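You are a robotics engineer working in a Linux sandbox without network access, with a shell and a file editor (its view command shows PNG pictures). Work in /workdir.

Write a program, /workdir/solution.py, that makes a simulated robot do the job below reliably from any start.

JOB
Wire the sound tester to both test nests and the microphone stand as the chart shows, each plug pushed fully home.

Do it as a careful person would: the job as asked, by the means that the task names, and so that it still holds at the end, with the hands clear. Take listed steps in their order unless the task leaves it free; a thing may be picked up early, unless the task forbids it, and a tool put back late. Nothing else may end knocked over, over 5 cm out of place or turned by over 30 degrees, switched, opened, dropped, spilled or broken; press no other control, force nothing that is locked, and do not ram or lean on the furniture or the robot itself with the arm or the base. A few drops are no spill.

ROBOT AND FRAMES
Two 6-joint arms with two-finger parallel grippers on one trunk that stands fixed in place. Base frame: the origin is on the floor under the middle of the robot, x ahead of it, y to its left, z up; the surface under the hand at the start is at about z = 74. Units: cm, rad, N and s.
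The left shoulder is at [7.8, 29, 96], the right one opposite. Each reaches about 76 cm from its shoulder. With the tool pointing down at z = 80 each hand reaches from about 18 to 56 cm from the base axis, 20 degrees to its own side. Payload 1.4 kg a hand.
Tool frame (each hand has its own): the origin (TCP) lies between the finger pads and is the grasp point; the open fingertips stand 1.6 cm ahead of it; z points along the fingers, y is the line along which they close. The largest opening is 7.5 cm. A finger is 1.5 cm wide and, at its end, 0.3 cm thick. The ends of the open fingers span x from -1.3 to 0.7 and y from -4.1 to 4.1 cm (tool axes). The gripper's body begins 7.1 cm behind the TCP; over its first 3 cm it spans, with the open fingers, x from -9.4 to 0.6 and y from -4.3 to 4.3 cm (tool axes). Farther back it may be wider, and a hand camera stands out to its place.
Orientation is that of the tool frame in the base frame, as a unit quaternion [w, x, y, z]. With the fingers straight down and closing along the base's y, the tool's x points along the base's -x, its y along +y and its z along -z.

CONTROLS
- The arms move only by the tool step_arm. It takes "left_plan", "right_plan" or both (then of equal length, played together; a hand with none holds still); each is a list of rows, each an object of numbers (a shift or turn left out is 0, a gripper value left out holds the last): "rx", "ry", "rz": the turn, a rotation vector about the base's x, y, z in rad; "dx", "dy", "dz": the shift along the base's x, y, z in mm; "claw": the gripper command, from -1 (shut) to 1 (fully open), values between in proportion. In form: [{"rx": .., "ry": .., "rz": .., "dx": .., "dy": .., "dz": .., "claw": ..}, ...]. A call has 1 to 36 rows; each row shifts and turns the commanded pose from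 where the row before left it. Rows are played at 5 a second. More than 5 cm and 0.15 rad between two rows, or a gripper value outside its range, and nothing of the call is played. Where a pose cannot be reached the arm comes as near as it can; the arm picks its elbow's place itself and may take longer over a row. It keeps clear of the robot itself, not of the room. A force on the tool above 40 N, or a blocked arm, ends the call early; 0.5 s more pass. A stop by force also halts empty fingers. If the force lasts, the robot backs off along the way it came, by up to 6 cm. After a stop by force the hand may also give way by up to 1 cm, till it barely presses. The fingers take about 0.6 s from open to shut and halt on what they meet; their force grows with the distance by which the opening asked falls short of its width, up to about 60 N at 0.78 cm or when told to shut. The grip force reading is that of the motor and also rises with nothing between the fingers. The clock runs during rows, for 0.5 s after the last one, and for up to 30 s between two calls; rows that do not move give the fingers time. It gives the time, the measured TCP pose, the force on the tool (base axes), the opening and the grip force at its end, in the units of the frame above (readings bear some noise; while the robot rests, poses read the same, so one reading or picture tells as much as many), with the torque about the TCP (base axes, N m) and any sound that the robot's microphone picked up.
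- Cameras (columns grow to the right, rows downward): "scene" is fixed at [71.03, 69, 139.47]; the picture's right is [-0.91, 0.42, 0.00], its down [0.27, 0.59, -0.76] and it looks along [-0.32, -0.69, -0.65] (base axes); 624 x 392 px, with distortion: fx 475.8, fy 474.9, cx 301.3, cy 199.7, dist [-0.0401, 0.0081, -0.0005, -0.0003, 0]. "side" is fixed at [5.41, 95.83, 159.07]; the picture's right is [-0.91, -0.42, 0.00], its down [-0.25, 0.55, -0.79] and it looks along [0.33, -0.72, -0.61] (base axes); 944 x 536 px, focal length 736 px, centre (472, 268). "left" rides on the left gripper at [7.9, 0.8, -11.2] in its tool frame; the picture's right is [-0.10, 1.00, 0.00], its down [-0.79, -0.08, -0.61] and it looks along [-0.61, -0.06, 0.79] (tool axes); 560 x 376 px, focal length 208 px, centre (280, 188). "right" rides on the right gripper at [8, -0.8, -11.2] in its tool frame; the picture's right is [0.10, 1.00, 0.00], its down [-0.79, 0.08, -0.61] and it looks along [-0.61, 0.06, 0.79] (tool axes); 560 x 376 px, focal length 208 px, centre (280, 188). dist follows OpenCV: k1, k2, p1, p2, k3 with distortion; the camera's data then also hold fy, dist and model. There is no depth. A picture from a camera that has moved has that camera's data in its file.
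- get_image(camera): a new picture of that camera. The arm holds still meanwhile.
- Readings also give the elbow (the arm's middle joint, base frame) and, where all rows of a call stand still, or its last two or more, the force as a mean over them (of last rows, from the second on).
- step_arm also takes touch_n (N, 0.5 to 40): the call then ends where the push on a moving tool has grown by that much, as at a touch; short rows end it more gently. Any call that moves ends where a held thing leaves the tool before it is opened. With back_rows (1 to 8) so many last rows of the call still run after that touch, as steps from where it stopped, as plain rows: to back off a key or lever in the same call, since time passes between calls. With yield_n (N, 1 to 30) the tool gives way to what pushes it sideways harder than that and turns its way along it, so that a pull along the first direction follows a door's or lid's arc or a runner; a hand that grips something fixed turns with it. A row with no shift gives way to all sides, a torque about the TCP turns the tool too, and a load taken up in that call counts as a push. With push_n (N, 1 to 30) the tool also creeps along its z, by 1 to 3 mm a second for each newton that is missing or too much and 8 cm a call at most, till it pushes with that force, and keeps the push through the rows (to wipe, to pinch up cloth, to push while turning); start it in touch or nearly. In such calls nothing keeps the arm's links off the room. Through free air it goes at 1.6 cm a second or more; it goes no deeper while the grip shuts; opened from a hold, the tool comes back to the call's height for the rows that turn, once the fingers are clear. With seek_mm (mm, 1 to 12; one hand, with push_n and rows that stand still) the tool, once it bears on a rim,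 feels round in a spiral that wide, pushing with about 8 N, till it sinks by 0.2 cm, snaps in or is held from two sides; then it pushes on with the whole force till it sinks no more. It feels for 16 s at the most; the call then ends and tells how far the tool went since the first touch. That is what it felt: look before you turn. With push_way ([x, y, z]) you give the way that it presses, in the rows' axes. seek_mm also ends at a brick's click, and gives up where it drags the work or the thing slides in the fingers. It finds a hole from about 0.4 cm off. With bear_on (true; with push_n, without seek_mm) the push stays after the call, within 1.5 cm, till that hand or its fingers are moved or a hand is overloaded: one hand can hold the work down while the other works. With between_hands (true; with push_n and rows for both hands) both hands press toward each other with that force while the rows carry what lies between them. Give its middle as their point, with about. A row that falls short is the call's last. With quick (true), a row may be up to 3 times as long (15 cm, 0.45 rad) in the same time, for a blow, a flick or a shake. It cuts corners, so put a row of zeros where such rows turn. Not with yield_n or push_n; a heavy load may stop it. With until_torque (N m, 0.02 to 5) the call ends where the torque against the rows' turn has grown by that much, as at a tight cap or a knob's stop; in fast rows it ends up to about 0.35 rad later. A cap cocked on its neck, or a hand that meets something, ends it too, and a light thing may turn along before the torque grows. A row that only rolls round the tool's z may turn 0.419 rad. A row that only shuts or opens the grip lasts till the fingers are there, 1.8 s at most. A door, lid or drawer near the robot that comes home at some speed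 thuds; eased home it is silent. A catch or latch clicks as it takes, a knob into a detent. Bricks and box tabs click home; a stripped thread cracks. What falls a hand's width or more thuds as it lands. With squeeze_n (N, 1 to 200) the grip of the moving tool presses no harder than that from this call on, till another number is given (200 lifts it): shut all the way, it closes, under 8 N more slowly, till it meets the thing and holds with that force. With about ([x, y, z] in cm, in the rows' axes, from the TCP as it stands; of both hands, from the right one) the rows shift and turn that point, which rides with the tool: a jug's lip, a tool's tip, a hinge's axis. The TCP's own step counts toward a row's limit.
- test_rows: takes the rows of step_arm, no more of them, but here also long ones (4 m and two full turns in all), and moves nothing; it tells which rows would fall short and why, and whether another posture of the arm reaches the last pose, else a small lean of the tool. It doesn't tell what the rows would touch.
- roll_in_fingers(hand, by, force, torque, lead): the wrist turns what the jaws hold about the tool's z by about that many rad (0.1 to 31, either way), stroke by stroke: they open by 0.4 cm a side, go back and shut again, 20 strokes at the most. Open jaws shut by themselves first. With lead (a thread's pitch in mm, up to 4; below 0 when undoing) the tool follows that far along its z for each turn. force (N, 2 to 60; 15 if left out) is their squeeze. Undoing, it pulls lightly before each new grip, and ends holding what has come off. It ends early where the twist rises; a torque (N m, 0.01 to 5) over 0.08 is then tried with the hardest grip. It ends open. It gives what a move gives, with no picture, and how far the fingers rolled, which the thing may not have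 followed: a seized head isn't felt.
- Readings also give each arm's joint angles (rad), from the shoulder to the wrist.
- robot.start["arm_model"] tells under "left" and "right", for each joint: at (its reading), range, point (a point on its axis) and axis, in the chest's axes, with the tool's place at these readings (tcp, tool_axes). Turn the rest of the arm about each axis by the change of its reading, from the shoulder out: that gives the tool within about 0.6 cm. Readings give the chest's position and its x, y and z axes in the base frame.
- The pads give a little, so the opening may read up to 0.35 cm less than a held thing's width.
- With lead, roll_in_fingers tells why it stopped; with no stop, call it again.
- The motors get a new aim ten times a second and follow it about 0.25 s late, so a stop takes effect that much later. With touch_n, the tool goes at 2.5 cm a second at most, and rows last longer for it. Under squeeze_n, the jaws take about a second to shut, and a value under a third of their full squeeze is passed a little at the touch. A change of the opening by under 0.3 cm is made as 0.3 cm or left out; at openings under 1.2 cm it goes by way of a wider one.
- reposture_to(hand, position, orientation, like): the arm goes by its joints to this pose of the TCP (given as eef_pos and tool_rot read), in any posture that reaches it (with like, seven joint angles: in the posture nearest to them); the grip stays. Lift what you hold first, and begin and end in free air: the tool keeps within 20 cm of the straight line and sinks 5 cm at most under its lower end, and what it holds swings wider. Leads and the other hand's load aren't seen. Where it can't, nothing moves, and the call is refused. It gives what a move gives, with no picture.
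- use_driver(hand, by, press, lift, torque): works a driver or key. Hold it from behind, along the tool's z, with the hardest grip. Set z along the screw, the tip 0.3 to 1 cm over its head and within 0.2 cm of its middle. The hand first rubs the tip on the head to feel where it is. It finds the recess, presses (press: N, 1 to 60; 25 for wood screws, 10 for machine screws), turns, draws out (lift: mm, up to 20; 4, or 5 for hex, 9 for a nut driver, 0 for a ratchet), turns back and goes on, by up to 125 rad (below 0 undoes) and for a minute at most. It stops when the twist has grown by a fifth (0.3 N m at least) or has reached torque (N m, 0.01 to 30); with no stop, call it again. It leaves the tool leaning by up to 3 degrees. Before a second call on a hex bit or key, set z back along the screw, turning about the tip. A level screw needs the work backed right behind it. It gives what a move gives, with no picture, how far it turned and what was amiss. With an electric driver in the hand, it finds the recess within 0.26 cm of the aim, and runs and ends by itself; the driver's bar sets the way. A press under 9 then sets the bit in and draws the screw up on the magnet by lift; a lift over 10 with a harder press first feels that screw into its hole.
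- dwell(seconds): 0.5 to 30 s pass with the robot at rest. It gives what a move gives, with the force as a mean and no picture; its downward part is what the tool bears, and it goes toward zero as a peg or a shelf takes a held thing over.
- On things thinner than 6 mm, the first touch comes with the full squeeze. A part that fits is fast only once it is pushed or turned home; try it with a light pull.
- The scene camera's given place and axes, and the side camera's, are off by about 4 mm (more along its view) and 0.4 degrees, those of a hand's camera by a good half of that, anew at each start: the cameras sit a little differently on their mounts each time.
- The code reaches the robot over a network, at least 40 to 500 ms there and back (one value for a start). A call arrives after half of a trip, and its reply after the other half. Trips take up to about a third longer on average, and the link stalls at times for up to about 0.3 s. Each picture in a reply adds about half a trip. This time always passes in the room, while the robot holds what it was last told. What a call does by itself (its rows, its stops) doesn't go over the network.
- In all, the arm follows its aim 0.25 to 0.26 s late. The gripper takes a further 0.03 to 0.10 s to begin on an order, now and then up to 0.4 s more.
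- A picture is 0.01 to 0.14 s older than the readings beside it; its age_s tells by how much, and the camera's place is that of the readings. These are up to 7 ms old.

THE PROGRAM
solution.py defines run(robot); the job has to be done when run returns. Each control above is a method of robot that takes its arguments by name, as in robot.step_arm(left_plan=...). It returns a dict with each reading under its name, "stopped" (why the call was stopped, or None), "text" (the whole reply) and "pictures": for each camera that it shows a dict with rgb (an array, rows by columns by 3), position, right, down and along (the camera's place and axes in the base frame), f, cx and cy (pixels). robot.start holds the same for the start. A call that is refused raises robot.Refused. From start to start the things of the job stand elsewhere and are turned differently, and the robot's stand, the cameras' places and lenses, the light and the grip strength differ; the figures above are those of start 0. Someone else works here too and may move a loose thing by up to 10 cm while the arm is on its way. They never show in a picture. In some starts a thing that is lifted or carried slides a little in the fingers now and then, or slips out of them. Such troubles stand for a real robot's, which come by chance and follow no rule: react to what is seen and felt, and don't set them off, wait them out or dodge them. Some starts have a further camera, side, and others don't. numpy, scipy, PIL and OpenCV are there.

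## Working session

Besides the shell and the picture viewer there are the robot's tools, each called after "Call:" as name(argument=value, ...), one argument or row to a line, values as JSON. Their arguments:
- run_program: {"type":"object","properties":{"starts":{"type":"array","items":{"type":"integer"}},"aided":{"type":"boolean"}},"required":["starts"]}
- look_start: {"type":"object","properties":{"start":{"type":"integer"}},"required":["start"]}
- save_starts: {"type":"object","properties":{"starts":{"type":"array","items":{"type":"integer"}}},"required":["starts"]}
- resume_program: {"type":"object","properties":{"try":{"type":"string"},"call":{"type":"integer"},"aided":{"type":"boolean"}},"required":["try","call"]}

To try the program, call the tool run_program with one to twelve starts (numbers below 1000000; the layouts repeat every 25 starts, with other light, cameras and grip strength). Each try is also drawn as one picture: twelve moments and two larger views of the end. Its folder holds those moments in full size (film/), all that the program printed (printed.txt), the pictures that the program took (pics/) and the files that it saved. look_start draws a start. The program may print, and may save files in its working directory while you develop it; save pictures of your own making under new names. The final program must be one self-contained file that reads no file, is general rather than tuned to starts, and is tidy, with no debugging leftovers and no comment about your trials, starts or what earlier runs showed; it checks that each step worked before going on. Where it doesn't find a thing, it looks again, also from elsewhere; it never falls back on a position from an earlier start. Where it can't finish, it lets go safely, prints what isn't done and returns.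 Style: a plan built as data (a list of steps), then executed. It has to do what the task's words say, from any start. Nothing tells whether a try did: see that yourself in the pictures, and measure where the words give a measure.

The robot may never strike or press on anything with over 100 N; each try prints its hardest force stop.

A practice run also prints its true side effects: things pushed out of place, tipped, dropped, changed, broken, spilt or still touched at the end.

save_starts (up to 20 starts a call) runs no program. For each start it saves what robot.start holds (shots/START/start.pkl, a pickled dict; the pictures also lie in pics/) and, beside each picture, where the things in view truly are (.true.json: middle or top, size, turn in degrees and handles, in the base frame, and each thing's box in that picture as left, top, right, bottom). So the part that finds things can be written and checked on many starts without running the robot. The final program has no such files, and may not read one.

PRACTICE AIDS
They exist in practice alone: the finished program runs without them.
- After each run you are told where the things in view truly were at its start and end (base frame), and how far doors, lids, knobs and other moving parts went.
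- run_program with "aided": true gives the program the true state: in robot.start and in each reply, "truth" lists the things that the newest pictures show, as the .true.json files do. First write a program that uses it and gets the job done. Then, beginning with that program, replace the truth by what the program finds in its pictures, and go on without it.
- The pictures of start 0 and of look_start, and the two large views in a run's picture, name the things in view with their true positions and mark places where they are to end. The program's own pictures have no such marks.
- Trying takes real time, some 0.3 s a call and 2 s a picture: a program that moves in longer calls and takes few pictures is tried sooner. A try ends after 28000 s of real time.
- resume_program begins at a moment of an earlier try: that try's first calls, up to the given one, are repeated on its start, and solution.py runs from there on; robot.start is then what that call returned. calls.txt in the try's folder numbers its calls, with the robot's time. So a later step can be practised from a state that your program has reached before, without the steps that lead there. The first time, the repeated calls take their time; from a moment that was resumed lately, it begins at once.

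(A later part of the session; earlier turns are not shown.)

```bash
cd /workdir && cat src/35_plugs.py src/37_leads.py
```

```text
# ---------------------------------------------------------------- plugs

PLUG_RADIUS = {"red": 0.6, "white": 0.6, "yellow": 0.7}
PIN_LENGTH = {"red": 1.0, "white": 1.4, "yellow": 3.0}
PIN_RADIUS = {"red": 0.27, "white": 0.18, "yellow": 0.32}
BODY_LENGTH, RELIEF_LENGTH, CABLE_LENGTH = 3.0, 1.0, 34.0


@dataclass
class Plug:
    colour: str
    nose: np.ndarray  # middle of the body's front face
    way: np.ndarray  # in which the pin points
    score: float = 0.0

    def at(self, along):
        return self.nose + np.multiply.outer(along, self.way)

    @property
    def middle(self):
        return self.at(-BODY_LENGTH / 2)

    @property
    def body(self):
        return self.at(np.linspace(0, -BODY_LENGTH, 7))

    @property
    def tip(self):
        return self.at(PIN_LENGTH[self.colour])

    @property
    def aside(self):
        return unit(np.cross(UP, self.way))

    @property
    def dip(self):
        """The angle by which the pin points down."""
        return -np.arcsin(self.way[2])

    def moved(self, p, R):
        return Plug(self.colour, p + R @ self.nose, R @ self.way, self.score)


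def paint_map(view, colour):
    """For each pixel, how like the bench or a lead of this colour it is, from 0 to 1."""
    if colour not in view.maps:
        rgb = cv2.GaussianBlur(view.rgb, (0, 0), 0.6)
        red, blue = np.moveaxis(tint(rgb)[..., :2], -1, 0)
        if colour == "bench":
            like = np.minimum((-red - 0.015) / 0.03, (0.09 - blue) / 0.03)
        elif colour == "red":
            like = np.minimum((red + 0.02) / 0.26, (blue + 0.36) / 0.1)
        elif colour == "yellow":
            like = np.minimum((-blue - 0.06) / 0.16, (0.24 - red) / 0.08)
        else:
            size = int(np.clip(4.0 * view.K[0, 0] / view.p[2], 21, 61)) | 1
            level = np.log(np.minimum(rgb[..., 0], 1.15 * rgb[..., 2]) + 20)
            ground = cv2.morphologyEx(level, cv2.MORPH_OPEN, np.ones((size, size)))
            top = cv2.dilate(level, np.ones((size // 4, size // 4)))
            like = np.minimum((level - ground) / np.maximum(top - ground, 0.45) * 1.6 - 0.35,
                              (0.17 - np.hypot(red, blue)) / 0.07)
        view.maps[colour] = np.float32(np.clip(like, 0, 1))
    return view.maps[colour]


def lead_map(view, colour):
    """Evidence for a lead of this colour, from -0.5 to 0.5; none where the gripper or another lead is in the way."""
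    if ("lead", colour) not in view.maps:
        others = np.max([paint_map(view, other) for other in ("red", "yellow") if other != colour], 0)
        hidden = np.maximum(1 - view.free, cv2.dilate(others, np.ones((2, 2))) * (1 - paint_map(view, colour)))
        view.maps["lead", colour] = paint_map(view, colour) * (1 - hidden) + 0.5 * hidden - 0.5
    return view.maps["lead", colour]


def plug_likeness(view, colour, noses, ways):
    """How well a plug at each of these poses matches the picture: about 1 for a plug in clear view."""
    radius, pin = PLUG_RADIUS[colour], PIN_LENGTH[colour]
    sideways = unit(np.cross(ways, noses - view.p))

    def share(alongs, offsets):
        s, t = (m.ravel()[:, None, None] for m in np.meshgrid(alongs, offsets))
        return 0.5 + sample(lead_map(view, colour), view.project(noses + s * ways + t * sideways)).mean(0)

    body = np.linspace(-2.75, -0.25, 6)
    filled = np.minimum(np.minimum(share(body, [0.25 - radius]), share(body, [radius - 0.25])), share(body, [0]))
    ends = share([-2.75, -0.25], [0.25 - radius, radius - 0.25])
    flanks = share(body, [-radius - 0.25, radius + 0.25])
    shoulders = share([0.45, -3.7], [-0.6, 0.6])
    behind = share([-3.5, -3.8], [-0.2, 0, 0.2]) + share([-4.4, -4.8], [0])
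    ahead = share([0.5, 0.8], [-0.22, 0, 0.22]) + share([pin + 0.4, pin + 0.8], [0])
    return filled * (0.3 + 0.5 * ends - 0.35 * flanks - 0.35 * shoulders + 0.125 * (behind - ahead))


def plug_outline(plug, eye):
    """Points on a plug's outline as seen from eye, their tangents, and the directions out of the plug."""
    radius, ray = PLUG_RADIUS[plug.colour], unit(plug.middle - eye)
    side = unit(np.cross(plug.way, ray))
    back = np.cross(plug.way, side) * np.sign(plug.way @ ray)
    outline = []
    for sign in (-1, 1):
        outline += [(plug.at(s) + sign * radius * side, plug.way, sign * side) for s in np.linspace(-2.7, -0.3, 9)]
        for along, out in ((0, 1), (-BODY_LENGTH, -1)):
            for share in (0.62, 0.72, 0.82):
                rim = sign * share * side + out * np.sqrt(1 - share ** 2) * back
                outline.append((plug.at(along) + radius * rim, np.cross(plug.way, rim), out * plug.way))
    return (np.array(m) for m in zip(*outline))


def fit_plug(views, plug, reaches):
    """Move the plug till its outline lies on the pictures' edges. With one view, its height and dip stay."""
    colour = cv2.cvtColor(np.float32([[PAINT[plug.colour], PAINT["bench"]]]) / 255, cv2.COLOR_RGB2Lab)[0]
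    doubt = np.array([0.3, 0.3, 0.3, 0.15, 0.25] if len(views) > 1 else [0.3, 0.3, 0.001, 0.15, 0.001])

    def change(x):
        R = turn(x[3] * UP) @ turn(x[4] * plug.aside)
        return plug.middle + x[:3] - R @ plug.middle, R

    def edges(view, reach):
        p, R = change(x)
        points, tangents, outward = plug_outline(plug, (view.p - p) @ R)
        pixels, normals = across(view, p + points @ R.T, tangents @ R.T)
        normals *= np.sign(((view.project(p + (points + 0.1 * outward) @ R.T) - pixels) * normals).sum(1))[:, None]
        offset, weights = find_edges(view, pixels, normals, reach, np.tile(unit(colour[1] - colour[0]), (len(points), 1)), 0.5)
        return points, pixels + offset[:, None] * normals, normals, weights

    def place(x):
        p, R = change(x)
        return np.concatenate([view.project(p + points @ R.T) for view, points in zip(views, outlines)])

    x = np.zeros(5)
    for reach in reaches:
        outlines, *found = zip(*(edges(view, reach) for view in views))
        pixels, normals, weights = map(np.concatenate, found)
        x, _, error = fit_edges(place, x, np.zeros(5), np.diag(doubt ** -2.0), pixels, normals, weights, 0.35 * reach + 0.3)
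    return plug.moved(*change(x)), np.mean((np.abs(error) < 1.2) & (weights > 0))


def sighting(view, plug):
    """The plug in a new view, at its known height and dip; None if it is no longer about where it was."""
    def at_height(seen):
        return view.p + (seen.middle - view.p) * (plug.middle - view.p)[2] / (seen.middle - view.p)[2]

    seen = min(find_plugs(view, [plug.colour]), key=lambda seen: np.linalg.norm(at_height(seen) - plug.middle), default=None)
    if seen is None or np.linalg.norm(at_height(seen) - plug.middle) > 2.0 or seen.way @ plug.way < 0.6:
        return None
    way = turn(plug.dip * seen.aside) @ seen.way
    return fit_plug([view], Plug(plug.colour, at_height(seen) + way * BODY_LENGTH / 2, way, seen.score), (3, 2, 2))[0]


def in_depth(views, sightings):
    """A plug's pose in space from its sightings in two views."""
    rays = unit(np.array([plug.middle - view.p for view, plug in zip(views, sightings)]))
    lengths = np.linalg.lstsq(rays.T * [1, -1], views[1].p - views[0].p, rcond=None)[0]
    middle, way = views[0].p + lengths[0] * rays[0], unit(sightings[0].way + sightings[1].way)
    return fit_plug(views, replace(sightings[0], nose=middle + way * BODY_LENGTH / 2, way=way), (4, 3, 2, 2))[0]


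def line_gap(a, b):
    """Least distance between two sets of points."""
    return np.linalg.norm(a[:, None] - b[None], axis=2).min()


def find_plugs(view, colours=tuple(PLUG_RADIUS)):
    """The plugs that lie on the bench."""
    return [plug for colour in colours for plug in plugs_of_colour(view, colour)]


def plugs_of_colour(view, colour):
    radius = PLUG_RADIUS[colour]
    thickness = cv2.distanceTransform(np.uint8(paint_map(view, colour) * view.free > 0.5), cv2.DIST_L2, 5)
    rows, columns = np.nonzero((thickness > 1.5) & (thickness >= cv2.dilate(thickness, np.ones((3, 3)))))
    if len(rows) == 0:
        return []
    rays = view.rays(np.c_[columns, rows])
    distance = cast(view.p - UP * radius, rays)[0]
    seeds, width = view.p + rays * distance[:, None], thickness[rows, columns] * distance / view.K[0, 0]
    ring = seeds[:, None] + 1.8 * np.array([heading(angle) for angle in np.arange(16) * np.pi / 8])
    keep = ((width > 0.33) & (width < 2.0) & (rays[:, 2] < -0.3) & (np.abs(seeds[:, :2] - [-12, 0]) < [28, 60]).all(1)
            & (np.abs(seeds[:, 2] - radius) < 0.2) & (ground_height(seeds) == 0)
            & (sample(paint_map(view, "bench") + 0.5 * (1 - view.free), view.project(ring)).mean(1) > 0.3))
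    seeds = seeds[keep][np.unique(np.round(seeds[keep] / 0.4), axis=0, return_index=True)[1]]
    ways = np.repeat([heading(angle) for angle in np.arange(36) * np.pi / 18], 7, axis=0)
    leads = ways * np.tile(np.linspace(0.6, 2.4, 7), 36)[:, None]
    guesses = []
    for seed in seeds:
        scores = plug_likeness(view, colour, seed + leads, ways)
        guesses.append(Plug(colour, seed + leads[scores.argmax()], ways[scores.argmax()], scores.max()))
    plugs = []
    for guess in sorted(guesses, key=lambda plug: -plug.score):
        if guess.score > 0.35 and all(line_gap(guess.body, plug.body) > 0.8 for plug in plugs):
            plug, edges = fit_plug([view], guess, (3, 2, 2))
            plug.score = plug_likeness(view, colour, plug.nose[None], plug.way[None])[0] * min(edges + 0.1, 1)
            if plug.score > 0.35 and all(line_gap(plug.body, other.body) > 0.8 for other in plugs):
                plugs.append(plug)
    return plugs


def nose_corners(view, mount, held, shifts):
    """For each shift of a held plug along its axis, how clearly the picture has the corners of its nose there."""
    def colour(along, aside):
        return sample(view.lab, view.project(held.at(shifts + along) + [0, aside, 0], *mount))

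    radius, front, corner = PLUG_RADIUS[held.colour], 0, 0
    for side, reach in itertools.product((-1, 1), (0.08, 0.16, 0.24)):
        inner, outer = (colour(-reach, side * aside) - colour(reach, side * aside) for aside in (radius - 0.17, radius + 0.2))
        front, corner = front + inner / 6, corner + (inner - outer) / 6
    return np.minimum(np.linalg.norm(front, axis=1), np.linalg.norm(corner, axis=1))


# ---------------------------------------------------------------- leads

CHART = [("tester MIC", "stand MIC"), ("tester POWER 2", "nest 2 POWER"), ("tester AUDIO 2", "nest 2 AUDIO"),
         ("tester AUDIO 1", "nest 1 AUDIO"), ("tester POWER 1", "nest 1 POWER")]
SURE = 0.62  # score of a plug that is surely one


class Lead:
    """The lead that is to join two sockets."""

    def __init__(self, sockets):
        self.sockets, self.colour = sockets, SOCKETS[sockets[0]][2]
        self.place = np.mean([socket_place(name) for name in sockets], 0)
        self.loose = [None, None]  # its unplugged ends, as last seen
        self.seated = []
        self.tried = []  # the ways in which its ends have been taken up

    def strain(self, plug):
        """How far this end would be from a seated one, as a share of the cable's length."""
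        length = BODY_LENGTH + RELIEF_LENGTH
        return max([np.linalg.norm(socket_place(name) + UP * length - plug.at(-length)) for name in self.seated],
                   default=0) / CABLE_LENGTH

    def surprise(self, plugs):
        """How unlikely it is that these are its loose ends now; None stands for an end that isn't seen."""
        def rarity(*gaps):
            return np.log1p(sum(np.sum(np.square(gap)) for gap in gaps))

        def relation(a, b):
            axes = np.array([a.way, a.aside])
            return np.r_[axes @ (b.middle - a.middle), 3 * axes @ b.way]

        doubt = moved = 0
        for old, new in zip(self.loose, plugs):
            if new is None:
                doubt += 8
            else:
                doubt += 10 * max(0.75 - new.score, 0) + 10 * (self.strain(new) > 1.1)
                moved += (rarity(new.middle - old.middle, 2 * (new.way - old.way)) if old
                          else rarity((new.middle - self.place)[1] / 15))
        if len(plugs) == 2 and all(plugs):
            if all(self.loose):
                moved = min(moved, 2.5 + rarity(relation(*plugs) - relation(*self.loose)))
            else:  # a lead is laid out with its ends side by side
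                moved += rarity(np.abs(relation(*plugs)) - [0, 5, 3, 0])
        return doubt + moved


def share_out(leads, plugs):
    """The likeliest sharing of plugs among the loose ends of leads of their colour."""
    def shares(lead):
        picks = set(itertools.permutations([*range(len(plugs)), -1, -1], len(lead.loose)))
        return [(lead.surprise([(plugs + [None])[i] for i in pick]), pick) for pick in sorted(picks)]

    def cost(choice):
        taken = [i for _, pick in choice for i in pick if i >= 0]
        return sum(surprise for surprise, _ in choice) if len(set(taken)) == len(taken) else np.inf

    return [[(plugs + [None])[i] for i in pick] for _, pick in min(itertools.product(*map(shares, leads)), key=cost)]


def distinct(plugs):
    """The best of each set of sightings of one plug."""
    kept = []
    for plug in sorted(plugs, key=lambda plug: -plug.score):
        if all(line_gap(plug.body, other.body) > 0.9 for other in kept):
            kept.append(plug)
    return kept


def clutter(views, points):
    """For points on the bench: 1 where a lead lies, 0 where it is bare, and a half where no view shows it."""
    least = np.full(np.shape(points)[:-1], 2.0)
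    for view in views:
        leads = np.max([paint_map(view, colour) for colour in PLUG_RADIUS], 0)
        least = np.where(view.sees(points), np.minimum(least, sample(leads, view.project(points))), least)
    return np.where(least > 1, 0.5, least)


def beside(plug, alongs, asides):
    """A grid of points around a lying plug."""
    along, aside = (m.reshape(-1, 1) for m in np.meshgrid(alongs, asides))
    return plug.nose + along * plug.way + aside * plug.aside


def crowding(views, plug):
    """How much lies where the fingers have to go."""
    asides = np.outer([-1, 1], PLUG_RADIUS[plug.colour] + np.array([0.5, 0.75, 1.0]))
    return clutter(views, beside(plug, np.linspace(-2.8, -0.2, 9), asides)).mean()
```

```bash
cd /workdir && cat src/40_arm.py src/50_motion.py
```

```text
# ---------------------------------------------------------------- the arms

JOINTS = [0, 1, 3, 4, 5, 6]
FINGER = np.array([(0.56, 0, 1.6), (-0.5, 0, 1.6), (0.56, 0.3, 1.6), (-0.5, 0.3, 1.6), (0.56, 2.4, -5.2), (0.6, 0, -7.1),
                   (0.6, 2.5, -7.1), (-8.2, 0, -7.1), (-8.2, 2.5, -7.1), (-2.4, 0.5, -0.5), (-4.1, 1.0, -2.5)])
FINGER_LINES = np.array([((0.55, 2.39, -5.16), (0.56, 0.735, -1.23)), ((0.56, 0.735, -1.23), (0.56, 0.25, 1.49)),
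                         ((-0.85, -0.02, 1.25), (-4.12, 0.165, -2.5))])
PALM = np.array(list(itertools.product(np.linspace(-9.4, 0.6, 4), (-4.3, 0, 4.3), (-7.1, -9.0, -11.0, -13.0))))
WRIST = np.array([-4.4, 0, -16.65])


def gripper_parts(opening):
    """Corners of the two fingers and of the palm, in the tool's frame."""
    return [(FINGER + [0, opening / 2, 0]) * [1, side, 1] for side in (-1, 1)] + [PALM]


class Arm:
    """One arm's kinematics: as its motors read them, and as they truly are in the station's frame."""

    def __init__(self, name, start):
        model, chest = start["arm_model"][name], np.array(start["chest position"])
        axes = np.array(start["chest axes"])
        self.name, self.side = name, 1 if name == "left" else -1
        self.zero, self.limits = np.array(model["at"])[JOINTS], np.array(model["range"])[JOINTS]
        self.pivots = chest + np.array(model["point"])[JOINTS] @ axes
        self.axes = unit(np.array(model["axis"])[JOINTS] @ axes)
        self.tool = chest + model["tcp"] @ axes, Rotation.from_matrix((model["tool_axes"] @ axes).T).as_matrix()
        self.take_reading(start)
        camera, (p, R, _) = View(start["pictures"][name]), self.as_read(self.q)
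        self.mount = self.given_mount = R.T @ (camera.p - p), R.T @ camera.R
        self.mount_quality = 0.3
        self.errors = np.zeros(10)  # of the six joints, then the base's place and heading in the station's frame
        self.doubt = np.diag([0.04] * 6 + [1.0, 1.0, 0.7, 0.01]) ** 2
        self.seen_at = self.q
        self.command = p, R
        self.sag = np.zeros(6)  # what the joints need on top of their aim to carry the arm
        self.held = None  # the plug in the fingers, in the tool's frame

    def take_reading(self, reply):
        w, *xyz = reply[self.name + "_tool_rot"]
        self.q = self.solve(np.array(reply[self.name + "_eef_pos"]), Rotation.from_quat([*xyz, w]).as_matrix(),
                            np.array(reply[self.name + "_joint angles"])[JOINTS], self.as_read)[0]
        self.opening = reply[self.name + "_opening"]

    def holds(self):
        return self.held is not None and self.opening > 2 * PLUG_RADIUS[self.held.colour] - 0.4

    def check_hold(self):
        if not self.holds():
            raise Setback("there is no plug between the fingers")

    def as_read(self, q):
        """The tool's place, axes and Jacobian in the base frame."""
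        R, shift, pivots, axes = np.eye(3), np.zeros(3), [], []
        for pivot, axis, angle in zip(self.pivots, self.axes, q - self.zero):
            pivots.append(R @ pivot + shift)
            axes.append(R @ axis)
            R = R @ turn(axis * angle)
            shift = pivots[-1] - R @ pivot
        p = R @ self.tool[0] + shift
        return p, R @ self.tool[1], np.c_[np.cross(axes, p - pivots), axes].T

    def truly(self, q):
        """The tool's place, axes and Jacobian in the station's frame."""
        p, R, J = self.as_read(q + self.errors[:6])
        base = turn(UP * self.errors[9])
        return base @ p + self.errors[6:9], base @ R, np.r_[base @ J[:3], base @ J[3:]]

    @property
    def pose(self):
        return self.truly(self.q)[:2]

    def solve(self, p, R, q, model=None):
        """Joint angles for a pose, and by how much they miss it."""
        scale = np.repeat([1.0, 20.0], 3)
        for _ in range(30):
            now_p, now_R, J = (model or self.truly)(q)
            miss = np.r_[p - now_p, turn_between(now_R, R)] * scale
            if np.linalg.norm(miss) < 0.003:
                break
            J = J * scale[:, None]
            step = np.linalg.solve(J.T @ J + 0.3 * np.eye(6), J.T @ miss)
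            q = np.clip(q + step * min(1, 0.4 / np.abs(step).max()), *self.limits.T)
        return q, np.linalg.norm(miss)

    def from_base(self, point):
        return turn(UP * self.errors[9]) @ point + self.errors[6:9]

    def from_shoulder(self, point):
        return (point - self.from_base(self.pivots[0]))[:2]

    def bearing(self, point):
        return np.arctan2(*self.from_shoulder(point)[::-1])

    def reaches(self, pose, margin=0.05):
        """Whether a pose lies within the joints' ranges, and not too far across in front of the trunk."""
        q, miss = self.solve(*pose, self.zero)
        across = -self.side * wrap(self.bearing(pose[0] + pose[1] @ WRIST) - self.errors[9])
        return miss < 0.05 and np.abs(q[:, None] - self.limits).min() > margin and across < 1.05 - margin

    def bulk(self, p, R, opening):
        """Points on the gripper, and on the wrist's motor, which stands out in the arm's plane."""
        wrist = p + R @ WRIST
        aside = heading(self.bearing(wrist) + np.pi / 2)
        axis = unit(np.cross(R[:, 2], aside))
        motor = [wrist + s * axis + 3 * turn(axis * k * np.pi / 4) @ aside for s in (4, 7, 10) for k in range(8)]
        return np.r_[p + np.concatenate(gripper_parts(opening)) @ R.T, motor]

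    def fit_mount(self, picture):
        """Find how the camera sits on the hand from the outline of the empty fingers; the best fit is kept."""
        view, shares = View(picture), np.linspace(0.15, 0.85, 10)[:, None, None]
        start, run = FINGER_LINES[:, 0] + [0, self.opening / 2, 0], FINGER_LINES[:, 1] - FINGER_LINES[:, 0]
        points, tangents = (np.concatenate([m * [1, side, 1] for side in (1, -1)]).reshape(-1, 3)
                            for m in (start + shares * run, unit(run) + 0 * shares))

        def mount(x):
            return self.given_mount[0] + x[:3], turn(x[3:]) @ self.given_mount[1]

        x = np.zeros(6)
        for reach in (12, 8, 5, 3, 2):
            view.p, view.R = mount(x)
            pixels, normals = across(view, points, tangents)
            offset, weights = find_edges(view, pixels, normals, reach)
            x, _, error = fit_edges(lambda x: view.project(points, *mount(x)), x, np.zeros(6),
                                    np.diag(np.repeat([0.25, 0.003], 3) ** -2.0), pixels + offset[:, None] * normals,
                                    normals, weights, 0.35 * reach + 0.3)
        quality = np.mean((np.abs(error) < 0.5) * weights)
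        if quality > self.mount_quality:
            self.mount, self.mount_quality = mount(x), quality

    def place_camera(self, view):
        p, R, _ = self.truly(self.q)
        view.p, view.R = p + R @ self.mount[0], R @ self.mount[1]

    def own_view(self, picture):
        """The hand's picture, placed in the station's frame, with the gripper masked out."""
        view = View(picture)
        R = view.R @ self.given_mount[1].T
        self.q = self.solve(view.p - R @ self.given_mount[0], R, self.q, self.as_read)[0]
        for part in gripper_parts(self.opening):
            hull = cv2.convexHull(view.project(part, *self.mount).astype(np.int32))
            cv2.fillConvexPoly(view.free, hull, 0)
        view.free = cv2.erode(view.free, np.ones((5, 5)))
        self.place_camera(view)
        return view

    def locate(self, view, loaded=False):
        """Place the view by the station in it, and learn the arm's errors from that unless the arm is bent by a load."""
        drift = 0.002 ** 2 + 0.012 ** 2 * np.linalg.norm(self.q - self.seen_at) + 0.015 ** 2 * loaded
        doubt = self.doubt + np.diag([drift] * 6 + [0] * 4)
        p, _, J = self.truly(self.q)
        H = np.c_[J, np.eye(6)[:, :3], np.r_[np.cross(UP, p - self.errors[6:9]), UP]]
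        before = H @ doubt @ H.T
        fits = []
        for reaches, by_colour in (((3, 2, 2), False), ((8, 5, 3, 2, 2), False), ((8, 5, 3, 2, 2), True)):
            self.place_camera(view)
            fits.append(register(view, p, before, reaches, by_colour) + (view.p, view.R))
            if len(fits) > 1 and max(fit[0] for fit in fits) > 0.7:
                break
        quality, change, after, view.p, view.R = max(fits, key=lambda fit: fit[0])
        if quality < 0.58:
            self.place_camera(view)
        elif not loaded:
            gain = doubt @ H.T @ np.linalg.inv(before)
            self.errors = self.errors + gain @ change
            self.doubt, self.seen_at = doubt - gain @ (before - after) @ gain.T, self.q
        return quality

    def pose_in(self, view):
        """The tool's pose as the view's place gives it."""
        R = view.R @ self.mount[1].T
        return view.p - R @ self.mount[0], R


# ---------------------------------------------------------------- motion

OPEN = 2.4  # cm between the fingers on their way to a plug
STIFFNESS = np.array([80.0, 80, 80, 10, 10, 10]) * 100  # N cm per rad
PLAY = np.array([8.0, 15, 14, 15, 11, 11]) / 1000  # rad by which friction keeps a joint behind its command


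def claw(opening):
    return float(np.clip(opening / 3.75 - 1, -1, 1))


def glide(arm, start, end, speed):
    """Poses from start to end, one for each row, easing in and out. Wide turns go the way that the joints can."""
    shift, spin = end[0] - start[0], turn_between(start[1], end[1])
    first, last = (arm.solve(*pose, arm.zero)[0] for pose in (start, end))
    wide = np.linalg.norm(spin) > 1.2
    angle = max(np.linalg.norm(spin), wide * np.abs(last - first).max())
    count = int(np.ceil(1.3 * max(np.linalg.norm(shift) / speed, angle / min(0.05 * speed, 0.13), 0.1)))
    shares = [t - 0.3 * np.sin(2 * np.pi * t) / (2 * np.pi) for t in np.arange(1, count + 1) / count]
    return [(start[0] + s * shift, arm.truly(first + s * (last - first))[1] if wide else turn(s * spin) @ start[1])
            for s in shares]


class Rig:
    """Moves the arms in the station's frame, making up for their softness and friction."""

    def __init__(self, robot):
        self.robot = robot
        self.arms = [Arm(name, robot.start) for name in HANDS]
        self.snapped = False

    def take(self, reply):
        self.snapped |= "heard: snap" in reply["text"]
        for arm in self.arms:
            arm.take_reading(reply)

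    def send(self, arm, rows, **options):
        for first in range(0, len(rows), 36):
            reply = self.robot.step_arm(**{arm.name + "_plan": rows[first:first + 36]}, **options)
            self.take(reply)
            if reply["stopped"]:
                arm.command = arm.as_read(arm.q)[:2]
                raise Stopped(reply["stopped"])

    def grip(self, arm, opening, squeeze=200):
        self.send(arm, [{"claw": claw(opening)}] + [{"dx": 0.0}] * 3, squeeze_n=squeeze)

    def take_hold(self, arm, held):
        self.grip(arm, 0)
        log('    shut %.2f' % arm.opening)  #D
        arm.held = held
        arm.check_hold()

    def let_go(self, arm):
        arm.held = None
        self.grip(arm, OPEN)

    def play(self, arm, angles, opening=None):
        """Command these joint angles, one set a row, then let the arm settle."""
        rows = []
        for q in angles:
            p, R, _ = arm.as_read(np.clip(q, *arm.limits.T))
            shift, spin = p - arm.command[0], turn_between(arm.command[1], R)
            count = int(max(np.linalg.norm(shift) / 4.9, np.linalg.norm(spin) / 0.148)) + 1
            rows += [dict(zip(("dx", "dy", "dz", "rx", "ry", "rz"), (np.r_[10 * shift, spin] / count).tolist()))] * count
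            arm.command = p, R
        if opening is not None:
            rows[0] = dict(rows[0], claw=claw(opening))
        self.send(arm, rows + [{"dx": 0.0}] * 2)

    def lead(self, arm, poses):
        """Commands that take the arm through the poses, the last aim, and which way each joint ends up going."""
        q, anchor, way, angles = arm.q, arm.q, np.zeros(6), []
        for p, R in poses:
            q = arm.solve(p, R, q)[0]
            moved = np.abs(q - anchor) > 0.002
            way, anchor = np.where(moved, np.sign(q - anchor), way), np.where(moved, q, anchor)
            angles.append(q + arm.sag + way * PLAY)
        return angles, q, way

    def move(self, arm, *waypoints, speed=3.5, opening=None, within=None, free=True):
        """Go through the waypoints; with within, correct the last till it is met to so many cm."""
        for _ in range(5):
            stops = (arm.pose,) + waypoints
            poses = [pose for start, end in zip(stops, stops[1:]) for pose in glide(arm, start, end, speed)]
            angles, aim, way = self.lead(arm, poses)
            self.play(arm, angles, opening)
            if free:
                arm.sag = np.clip(arm.sag + 0.7 * (aim - arm.q) * np.abs(way), -0.08, 0.08)
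            miss = np.linalg.norm(arm.pose[0] - waypoints[-1][0])
            if within is None or miss < within:
                break
            waypoints, opening = waypoints[-1:], None
        return miss

    def press(self, arm, poses, forces, point=np.zeros(3), way=-UP):
        """Go through the poses, one a row, pushing this way at a point of the tool with these forces."""
        angles = self.lead(arm, poses)[0]
        _, R, J = arm.truly(arm.q)
        give = J.T @ np.r_[way, np.cross(R @ point, way)] / STIFFNESS
        self.play(arm, [q + force * give for q, force in zip(angles, forces)])

    def settle(self, arm):
        """Make the arm's command the pose at which it stands."""
        p, R, _ = arm.as_read(arm.q)
        x, y, z, w = Rotation.from_matrix(R).as_quat().tolist()
        self.take(self.robot.reposture_to(hand=arm.name, position=p.tolist(), orientation=[w, x, y, z]))
        arm.command = p, R

    def picture(self, camera):
        reply = self.robot.get_image(camera=camera)
        self.snapped |= "heard: snap" in reply["text"]
        return reply["pictures"][camera]

    def look(self, arm, loaded=False):
        view = arm.own_view(self.picture(arm.name))
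        view.quality = arm.locate(view, loaded)
        return view
```

```bash
cd /workdir && cat src/55_grips.py src/58_insertion.py
```

```text
# ---------------------------------------------------------------- grips


@dataclass(frozen=True)
class Grip:
    """A way to take a lying plug from above."""
    pitch: float
    pin_ahead: bool = False

    def pose(self, plug):
        """The tool's pose with the fingers on both sides of the plug, their tips level with its underside."""
        x, y, _ = plug.way if self.pin_ahead else -plug.way
        R = tool_axes(np.arctan2(y, x), self.pitch)
        p = plug.middle - 1.1 * R[:, 2]
        p[2] = plug.middle[2] - PLUG_RADIUS[plug.colour] - (FINGER[:2] @ R[2]).min() + 0.1
        return p, R

    def fits(self, arm, plug, seated, margin=0.05):
        """Whether the arm can take a plug so, clear of its trunk, the station and the plugs in the seated sockets."""
        p, R = self.pose(plug)
        bulk = arm.bulk(p, R, OPEN)
        ground = ground_height(bulk, 0.6 + 5 * margin, seated)
        return ((self.pitch <= 0 or p[0] > -16) and (bulk[:, 2] > ground + 0.5)[ground > plug.middle[2]].all()
                and arm.reaches((p, R), margin) and arm.reaches((p + 6 * UP, R), 0.01))


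GRIPS = [Grip(pitch, pin_ahead) for pin_ahead in (False, True) for pitch in (0.0, -0.3, 0.3, 0.6, 0.9)]


def in_fingers(plug, p, R):
    """A plug in the frame of the tool that has closed on it at this pose."""
    plug = plug.moved(-R.T @ p, R.T)
    way = unit(plug.way * [1, 0, 1])
    return replace(plug, nose=plug.middle * [1, 0, 1] + way * BODY_LENGTH / 2, way=way)


def free_spots(views, lead, plug):
    """Poses on the bench to which a plug can be taken, the best first: clear, and with the cable straight behind."""
    anchor = socket_place(lead.seated[0]) if lead.seated else plug.at(-14)
    spots, costs = [], []
    for x, y, yaw in itertools.product(np.arange(-26, -13, 1.5), np.arange(-38, 31, 2.0), np.arange(-6, 7) / 4):
        spot = Plug(plug.colour, np.array([x, y, PLUG_RADIUS[plug.colour]]), -heading(yaw), plug.score)
        distance = np.linalg.norm(spot.nose - plug.nose)
        if 3 < distance < 32 and lead.strain(spot) < 0.92:
            bend = wrap(np.arctan2(*(anchor - spot.middle)[1::-1]) - yaw)
            spots.append(spot)
            costs.append(0.1 * distance + 0.05 * abs(y - lead.place[1]) + 0.2 * abs(x + 21) + 0.5 * abs(yaw)
                         + 2 * max(abs(bend) - 0.15, 0) + 0.5 * np.linalg.norm(spot.way - plug.way)
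                         + 15 * max(lead.strain(spot) - 0.62, 0))
    areas = np.array([beside(spot, np.arange(-4, 2, 0.4), np.arange(-2.4, 2.5, 0.4)) for spot in spots])
    return [spots[i] for i in np.argsort(costs + 40 * clutter(views, areas).mean(1))]


@dataclass
class Fetch:
    """A way to take up an end of a lead."""
    end: int
    arm: Arm
    grip: Grip
    place: np.ndarray
    onward: bool  # to the socket; else it is laid down elsewhere, for another grip or the other arm


# ---------------------------------------------------------------- plugging in

SLANT = np.radians(30)  # of a plug in the fingers: when it is upright, the hand and its camera then clear the bench
FINGER_BACK = np.array([-1.8, 0, 0.18])  # a point on the fingers' sloping back edge
OFF_FINGER_BACK = np.array([-0.749, 0, 0.663])


class Socket:
    """An arm's work at a socket.

    Offsets are those of the held pin's tip from the socket: ahead in the arm's plane, aside, and up."""

    SHIFTS = np.arange(-1.0, 1.2, 0.025)
    AIMS = np.arange(-1.2, 1.21, 0.025)

    def __init__(self, rig, arm, name):
        self.rig, self.arm, self.colour, self.place = rig, arm, SOCKETS[name][2], socket_place(name)
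        self.bearing = arm.bearing(self.place)
        self.axes = np.array([heading(self.bearing), heading(self.bearing + np.pi / 2), UP])
        way = np.array([np.cos(SLANT), 0, np.sin(SLANT)])
        self.expect(arm.held or Plug(self.colour, 0.9 * UP + way * BODY_LENGTH / 2, way))

    def expect(self, held):
        """Take this as the plug's pose in the tool's frame."""
        self.held = self.expected = held
        self.shift, self.corners = 0.0, []
        self.R = tool_axes(self.bearing, np.pi / 2 - max(-held.dip, SLANT - 0.08))

    def pose(self, offset, R=None):
        R = self.R if R is None else R
        return self.place + np.asarray(offset) @ self.axes - R @ self.held.tip, R

    def offset(self, pose=None):
        p, R = pose or self.arm.pose
        return self.axes @ (p + R @ self.held.tip - self.place)

    def over_edge(self, aside, height):
        """The pose with the backs of the fingers so high over the front edge of the socket's box."""
        R = tool_axes(0, np.interp(np.linalg.norm(self.arm.from_shoulder(self.place)), (49, 56), (0.05, 0.26)))
        return self.place + [FRONT, aside, 0] - R @ (FINGER_BACK + height * UP), R

    def in_reach(self):
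        return self.arm.reaches(self.pose((0, 0, 1))) and self.arm.reaches(self.over_edge(0, 3))

    def go_in_front(self):
        self.rig.move(self.arm, (self.place + [-14, 0, 6], tool_axes(self.bearing / 2, 0.2)), speed=2.5)

    def true_pose(self, force=0.0):
        """A new view, and the tool's pose as it shows it, else as the joints do."""
        view = self.rig.look(self.arm, loaded=force > 0)
        self.arm.check_hold()
        return view, self.arm.pose_in(view) if view.quality > 0.58 else (self.arm.pose[0] + UP * 0.025 * force, self.arm.pose[1])

    def look(self, force=0.0):
        """The offset, after allowing for how far the plug has slid along in the fingers."""
        view, pose = self.true_pose(force)
        if not force:
            self.corners = self.corners[-1:] + [nose_corners(view, self.arm.mount, self.expected, self.SHIFTS)]
            evidence = np.min(self.corners, 0) * np.where(np.abs(self.SHIFTS - self.shift) < 0.15, 1.0, 0.7)
            if evidence.max() > 12:
                self.shift = self.SHIFTS[evidence.argmax()]
                self.held = replace(self.expected, nose=self.expected.at(self.shift))
        log('      F%2d q%.2f' % (force, view.quality), 'seen', self.offset(pose), check_held(self, view))  #D
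        return self.offset(pose)

    def tilt_on_edge(self, aside):
        """Tilt the plug in a light hold: the box's edge lifts its rear till the fingers land on the edge too."""
        self.rig.move(self.arm, self.over_edge(aside, 3.4), speed=2)
        self.true_pose()
        in_hand(self.rig, self.arm, self.held, 'before', self.place + [FRONT, aside, 0])  #D
        self.rig.move(self.arm, self.over_edge(aside, 2.5), speed=1, within=0.12)
        self.rig.grip(self.arm, 0, squeeze=3)
        for heights, forces in ((np.linspace(2.2, -0.2, 13), np.linspace(0, 4, 13)), ([-0.2] * 3, [5, 6.5, 8])):
            self.rig.press(self.arm, [self.over_edge(aside, height) for height in heights], forces, FINGER_BACK)
            p, R = self.true_pose(forces[-1])[1]
            gap = ((self.place + [FRONT, aside, 0] - p) @ R - FINGER_BACK) @ OFF_FINGER_BACK
            in_hand(self.rig, self.arm, self.held, 'pressed', self.place + [FRONT, aside, 0], gap)  #D
            if gap < 0.2:
                break
        self.rig.grip(self.arm, 0)
        tilt = max(SLANT - 0.5 * max(gap - 0.12, 0) + self.held.dip, 0)
        way = turn([0, -tilt, 0]) @ self.held.way
        self.expect(replace(self.held, nose=self.held.middle - 0.2 * tilt * UP + way * BODY_LENGTH / 2, way=way))
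        self.arm.held = self.held
        self.rig.move(self.arm, self.over_edge(aside, 3.5), speed=1, free=False)

    def approach(self):
        """Give the plug its slant, and bring it upright over the socket."""
        self.go_in_front()
        for aside in (0, 1.5, -1.5):
            if -self.held.dip < SLANT - 0.06:
                self.tilt_on_edge(aside)
        if -self.held.dip < SLANT - 0.14:
            raise Setback("the plug won't tilt in the fingers")
        self.rig.move(self.arm, self.pose((-6, 0, 4)), speed=2.5)
        self.look()
        in_hand(self.rig, self.arm, self.expected, 'after')  #D
        self.rig.move(self.arm, self.pose((0, 0, 1.6)), speed=1.5)
        self.look()
        if (self.held.nose - FINGER[0]) @ self.held.way < 0.05:
            raise Setback("the plug is held too near its nose")

    def line_up(self, ahead):
        """Bring the tip just over the socket. Sideways it is moved by the wrist, as the first joint has play."""
        aside = self.offset()[1]
        self.rig.move(self.arm, self.pose((ahead, aside if abs(aside) < 0.4 else 0, 0.9)), speed=1)
        for _ in range(4):
            aside = self.look()[1]
            if abs(aside) < 0.06:
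                break
            _, R, J = self.arm.truly(self.arm.q)
            twists = np.c_[np.r_[-aside * self.axes[1], 0, 0, 0], np.r_[np.cross(R @ self.held.tip, UP), UP]]
            for_shift, for_turn = np.linalg.solve(J, twists)[0]
            self.R = turn(UP * np.clip(-for_shift / for_turn, -0.04, 0.04)) @ self.R
            self.rig.move(self.arm, self.pose((ahead, 0, self.offset()[2] - 0.1)))
        self.rig.move(self.arm, self.pose((ahead, self.offset()[1], 0.25)), speed=0.5)

    def push(self, offset, forces, wiggle=0.0):
        lean = 0.35 * np.clip((forces[-1] - 12) / 16, 0, 1)
        tilts = [wiggle * heading(angle) @ self.axes for angle in np.arange(6 * (wiggle > 0)) * np.pi / 2]
        poses = [self.pose(offset, turn(tilt) @ self.R) for tilt in [0 * UP] * len(forces) + tilts + [0 * UP]]
        self.rig.press(self.arm, poses, np.pad(forces, (0, len(tilts) + 1), "edge"), self.held.tip,
                       unit(lean * self.axes[0] - UP))

    def find_hole(self):
        """Set the tip down at the likeliest places in turn till it sinks in; gives the offset there."""
        belief = np.exp(-0.5 * (self.AIMS / 0.18) ** 2) + 0.1 * np.exp(-0.5 * (self.AIMS / 0.45) ** 2)
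        for _ in range(10):
            ahead = self.AIMS[ndimage.gaussian_filter1d(belief, 4).argmax()]
            self.line_up(ahead)
            offset = self.offset() * [0, 1, 0] + [ahead, 0, -0.2]
            log('     peck %.2f from' % ahead, self.offset())  #D
            self.push(offset, [0, 2, 4, 6])
            seen = self.look(6)
            if 0.1 < -seen[2] < 0.35:
                self.push(offset + [0, 0, -0.2], [8, 10], 0.02)
                seen = self.look(10)
            if -seen[2] >= 0.35:
                return np.r_[seen[0], self.offset()[1], seen[2]]
            belief = belief * (1 - 0.9 * np.exp(-((self.AIMS - seen[0]) / 0.16) ** 4 - (seen[1] / 0.16) ** 2))
            self.push(self.offset() * [1, 1, 0], [3, 0])
            self.rig.move(self.arm, self.pose(self.offset() * [1, 1, 0] + [0, 0, 1.3]), speed=0.7, free=False)
        raise Setback("the pin doesn't find the hole")

    def push_home(self, offset):
        """Push harder and harder, following the plug down, till it snaps in; then press it once more."""
        force = 9
        for _ in range(20):
            snapped, (ahead, _, height) = self.rig.snapped, self.offset()
            aim = [(ahead + offset[0]) / 2, offset[1], height - 0.15]
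            self.push(aim, [force - 1.5, force], 0.0015 * force * (force > 12 and not snapped))
            log('      push %d' % force, self.offset(), (self.axes @ SPY.last[self.arm.name + '_force']).round())  #D
            if snapped or force > 29:
                break
            force += 3 * (height - self.offset()[2] < 0.3 and not self.rig.snapped)
        log('     snapped', self.rig.snapped, force)  #D
        self.push(np.r_[offset[:2], self.offset()[2] + 0.015 * force], [0.6 * force, 0.3 * force, 0])

    def plug_in(self):
        """Bring the held plug home and let go of it."""
        self.approach()
        self.rig.snapped = False
        try:
            self.push_home(self.find_hole())
        except Stopped as stop:
            print(stop)
        if not self.rig.snapped:
            raise Setback("the plug doesn't snap in")
        offset = self.offset()
        self.rig.let_go(self.arm)
        self.rig.move(self.arm, self.pose(offset + [-5, 0, 2]), speed=1.5, free=False)
        self.rig.move(self.arm, self.pose(offset + [-14, 0, 9], tool_axes(self.bearing, 0.5)))

    def pull_out(self):
        """Take the seated plug and draw it straight up."""
        home = -PIN_LENGTH[self.colour] * UP
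        for offset in ([-5, 0, 2], [-2.5, 0, 0.5]):
            self.rig.move(self.arm, self.pose(home + offset), speed=2, within=0.2)
            self.rig.look(self.arm)
        self.rig.move(self.arm, self.pose(home + [0, 0, 0.1]), speed=0.7, within=0.2)
        self.rig.take_hold(self.arm, self.held)
        for force in range(6, 34, 3):
            self.push(self.offset() * [0, 0, 1] + [0, 0, 0.2], [1.5 - force, -force])
            log('      pull %d' % force, self.offset(), (self.axes @ SPY.last[self.arm.name + '_force']).round())  #D
            if self.offset()[2] > home[2] + 0.03 * force + 0.6:
                return self.rig.move(self.arm, self.pose((0, 0, 3)), speed=1, free=False)
        self.push(home, [-10, 0, 10, 20, 0])
        self.rig.let_go(self.arm)
        raise Setback("the plug doesn't come out")
```

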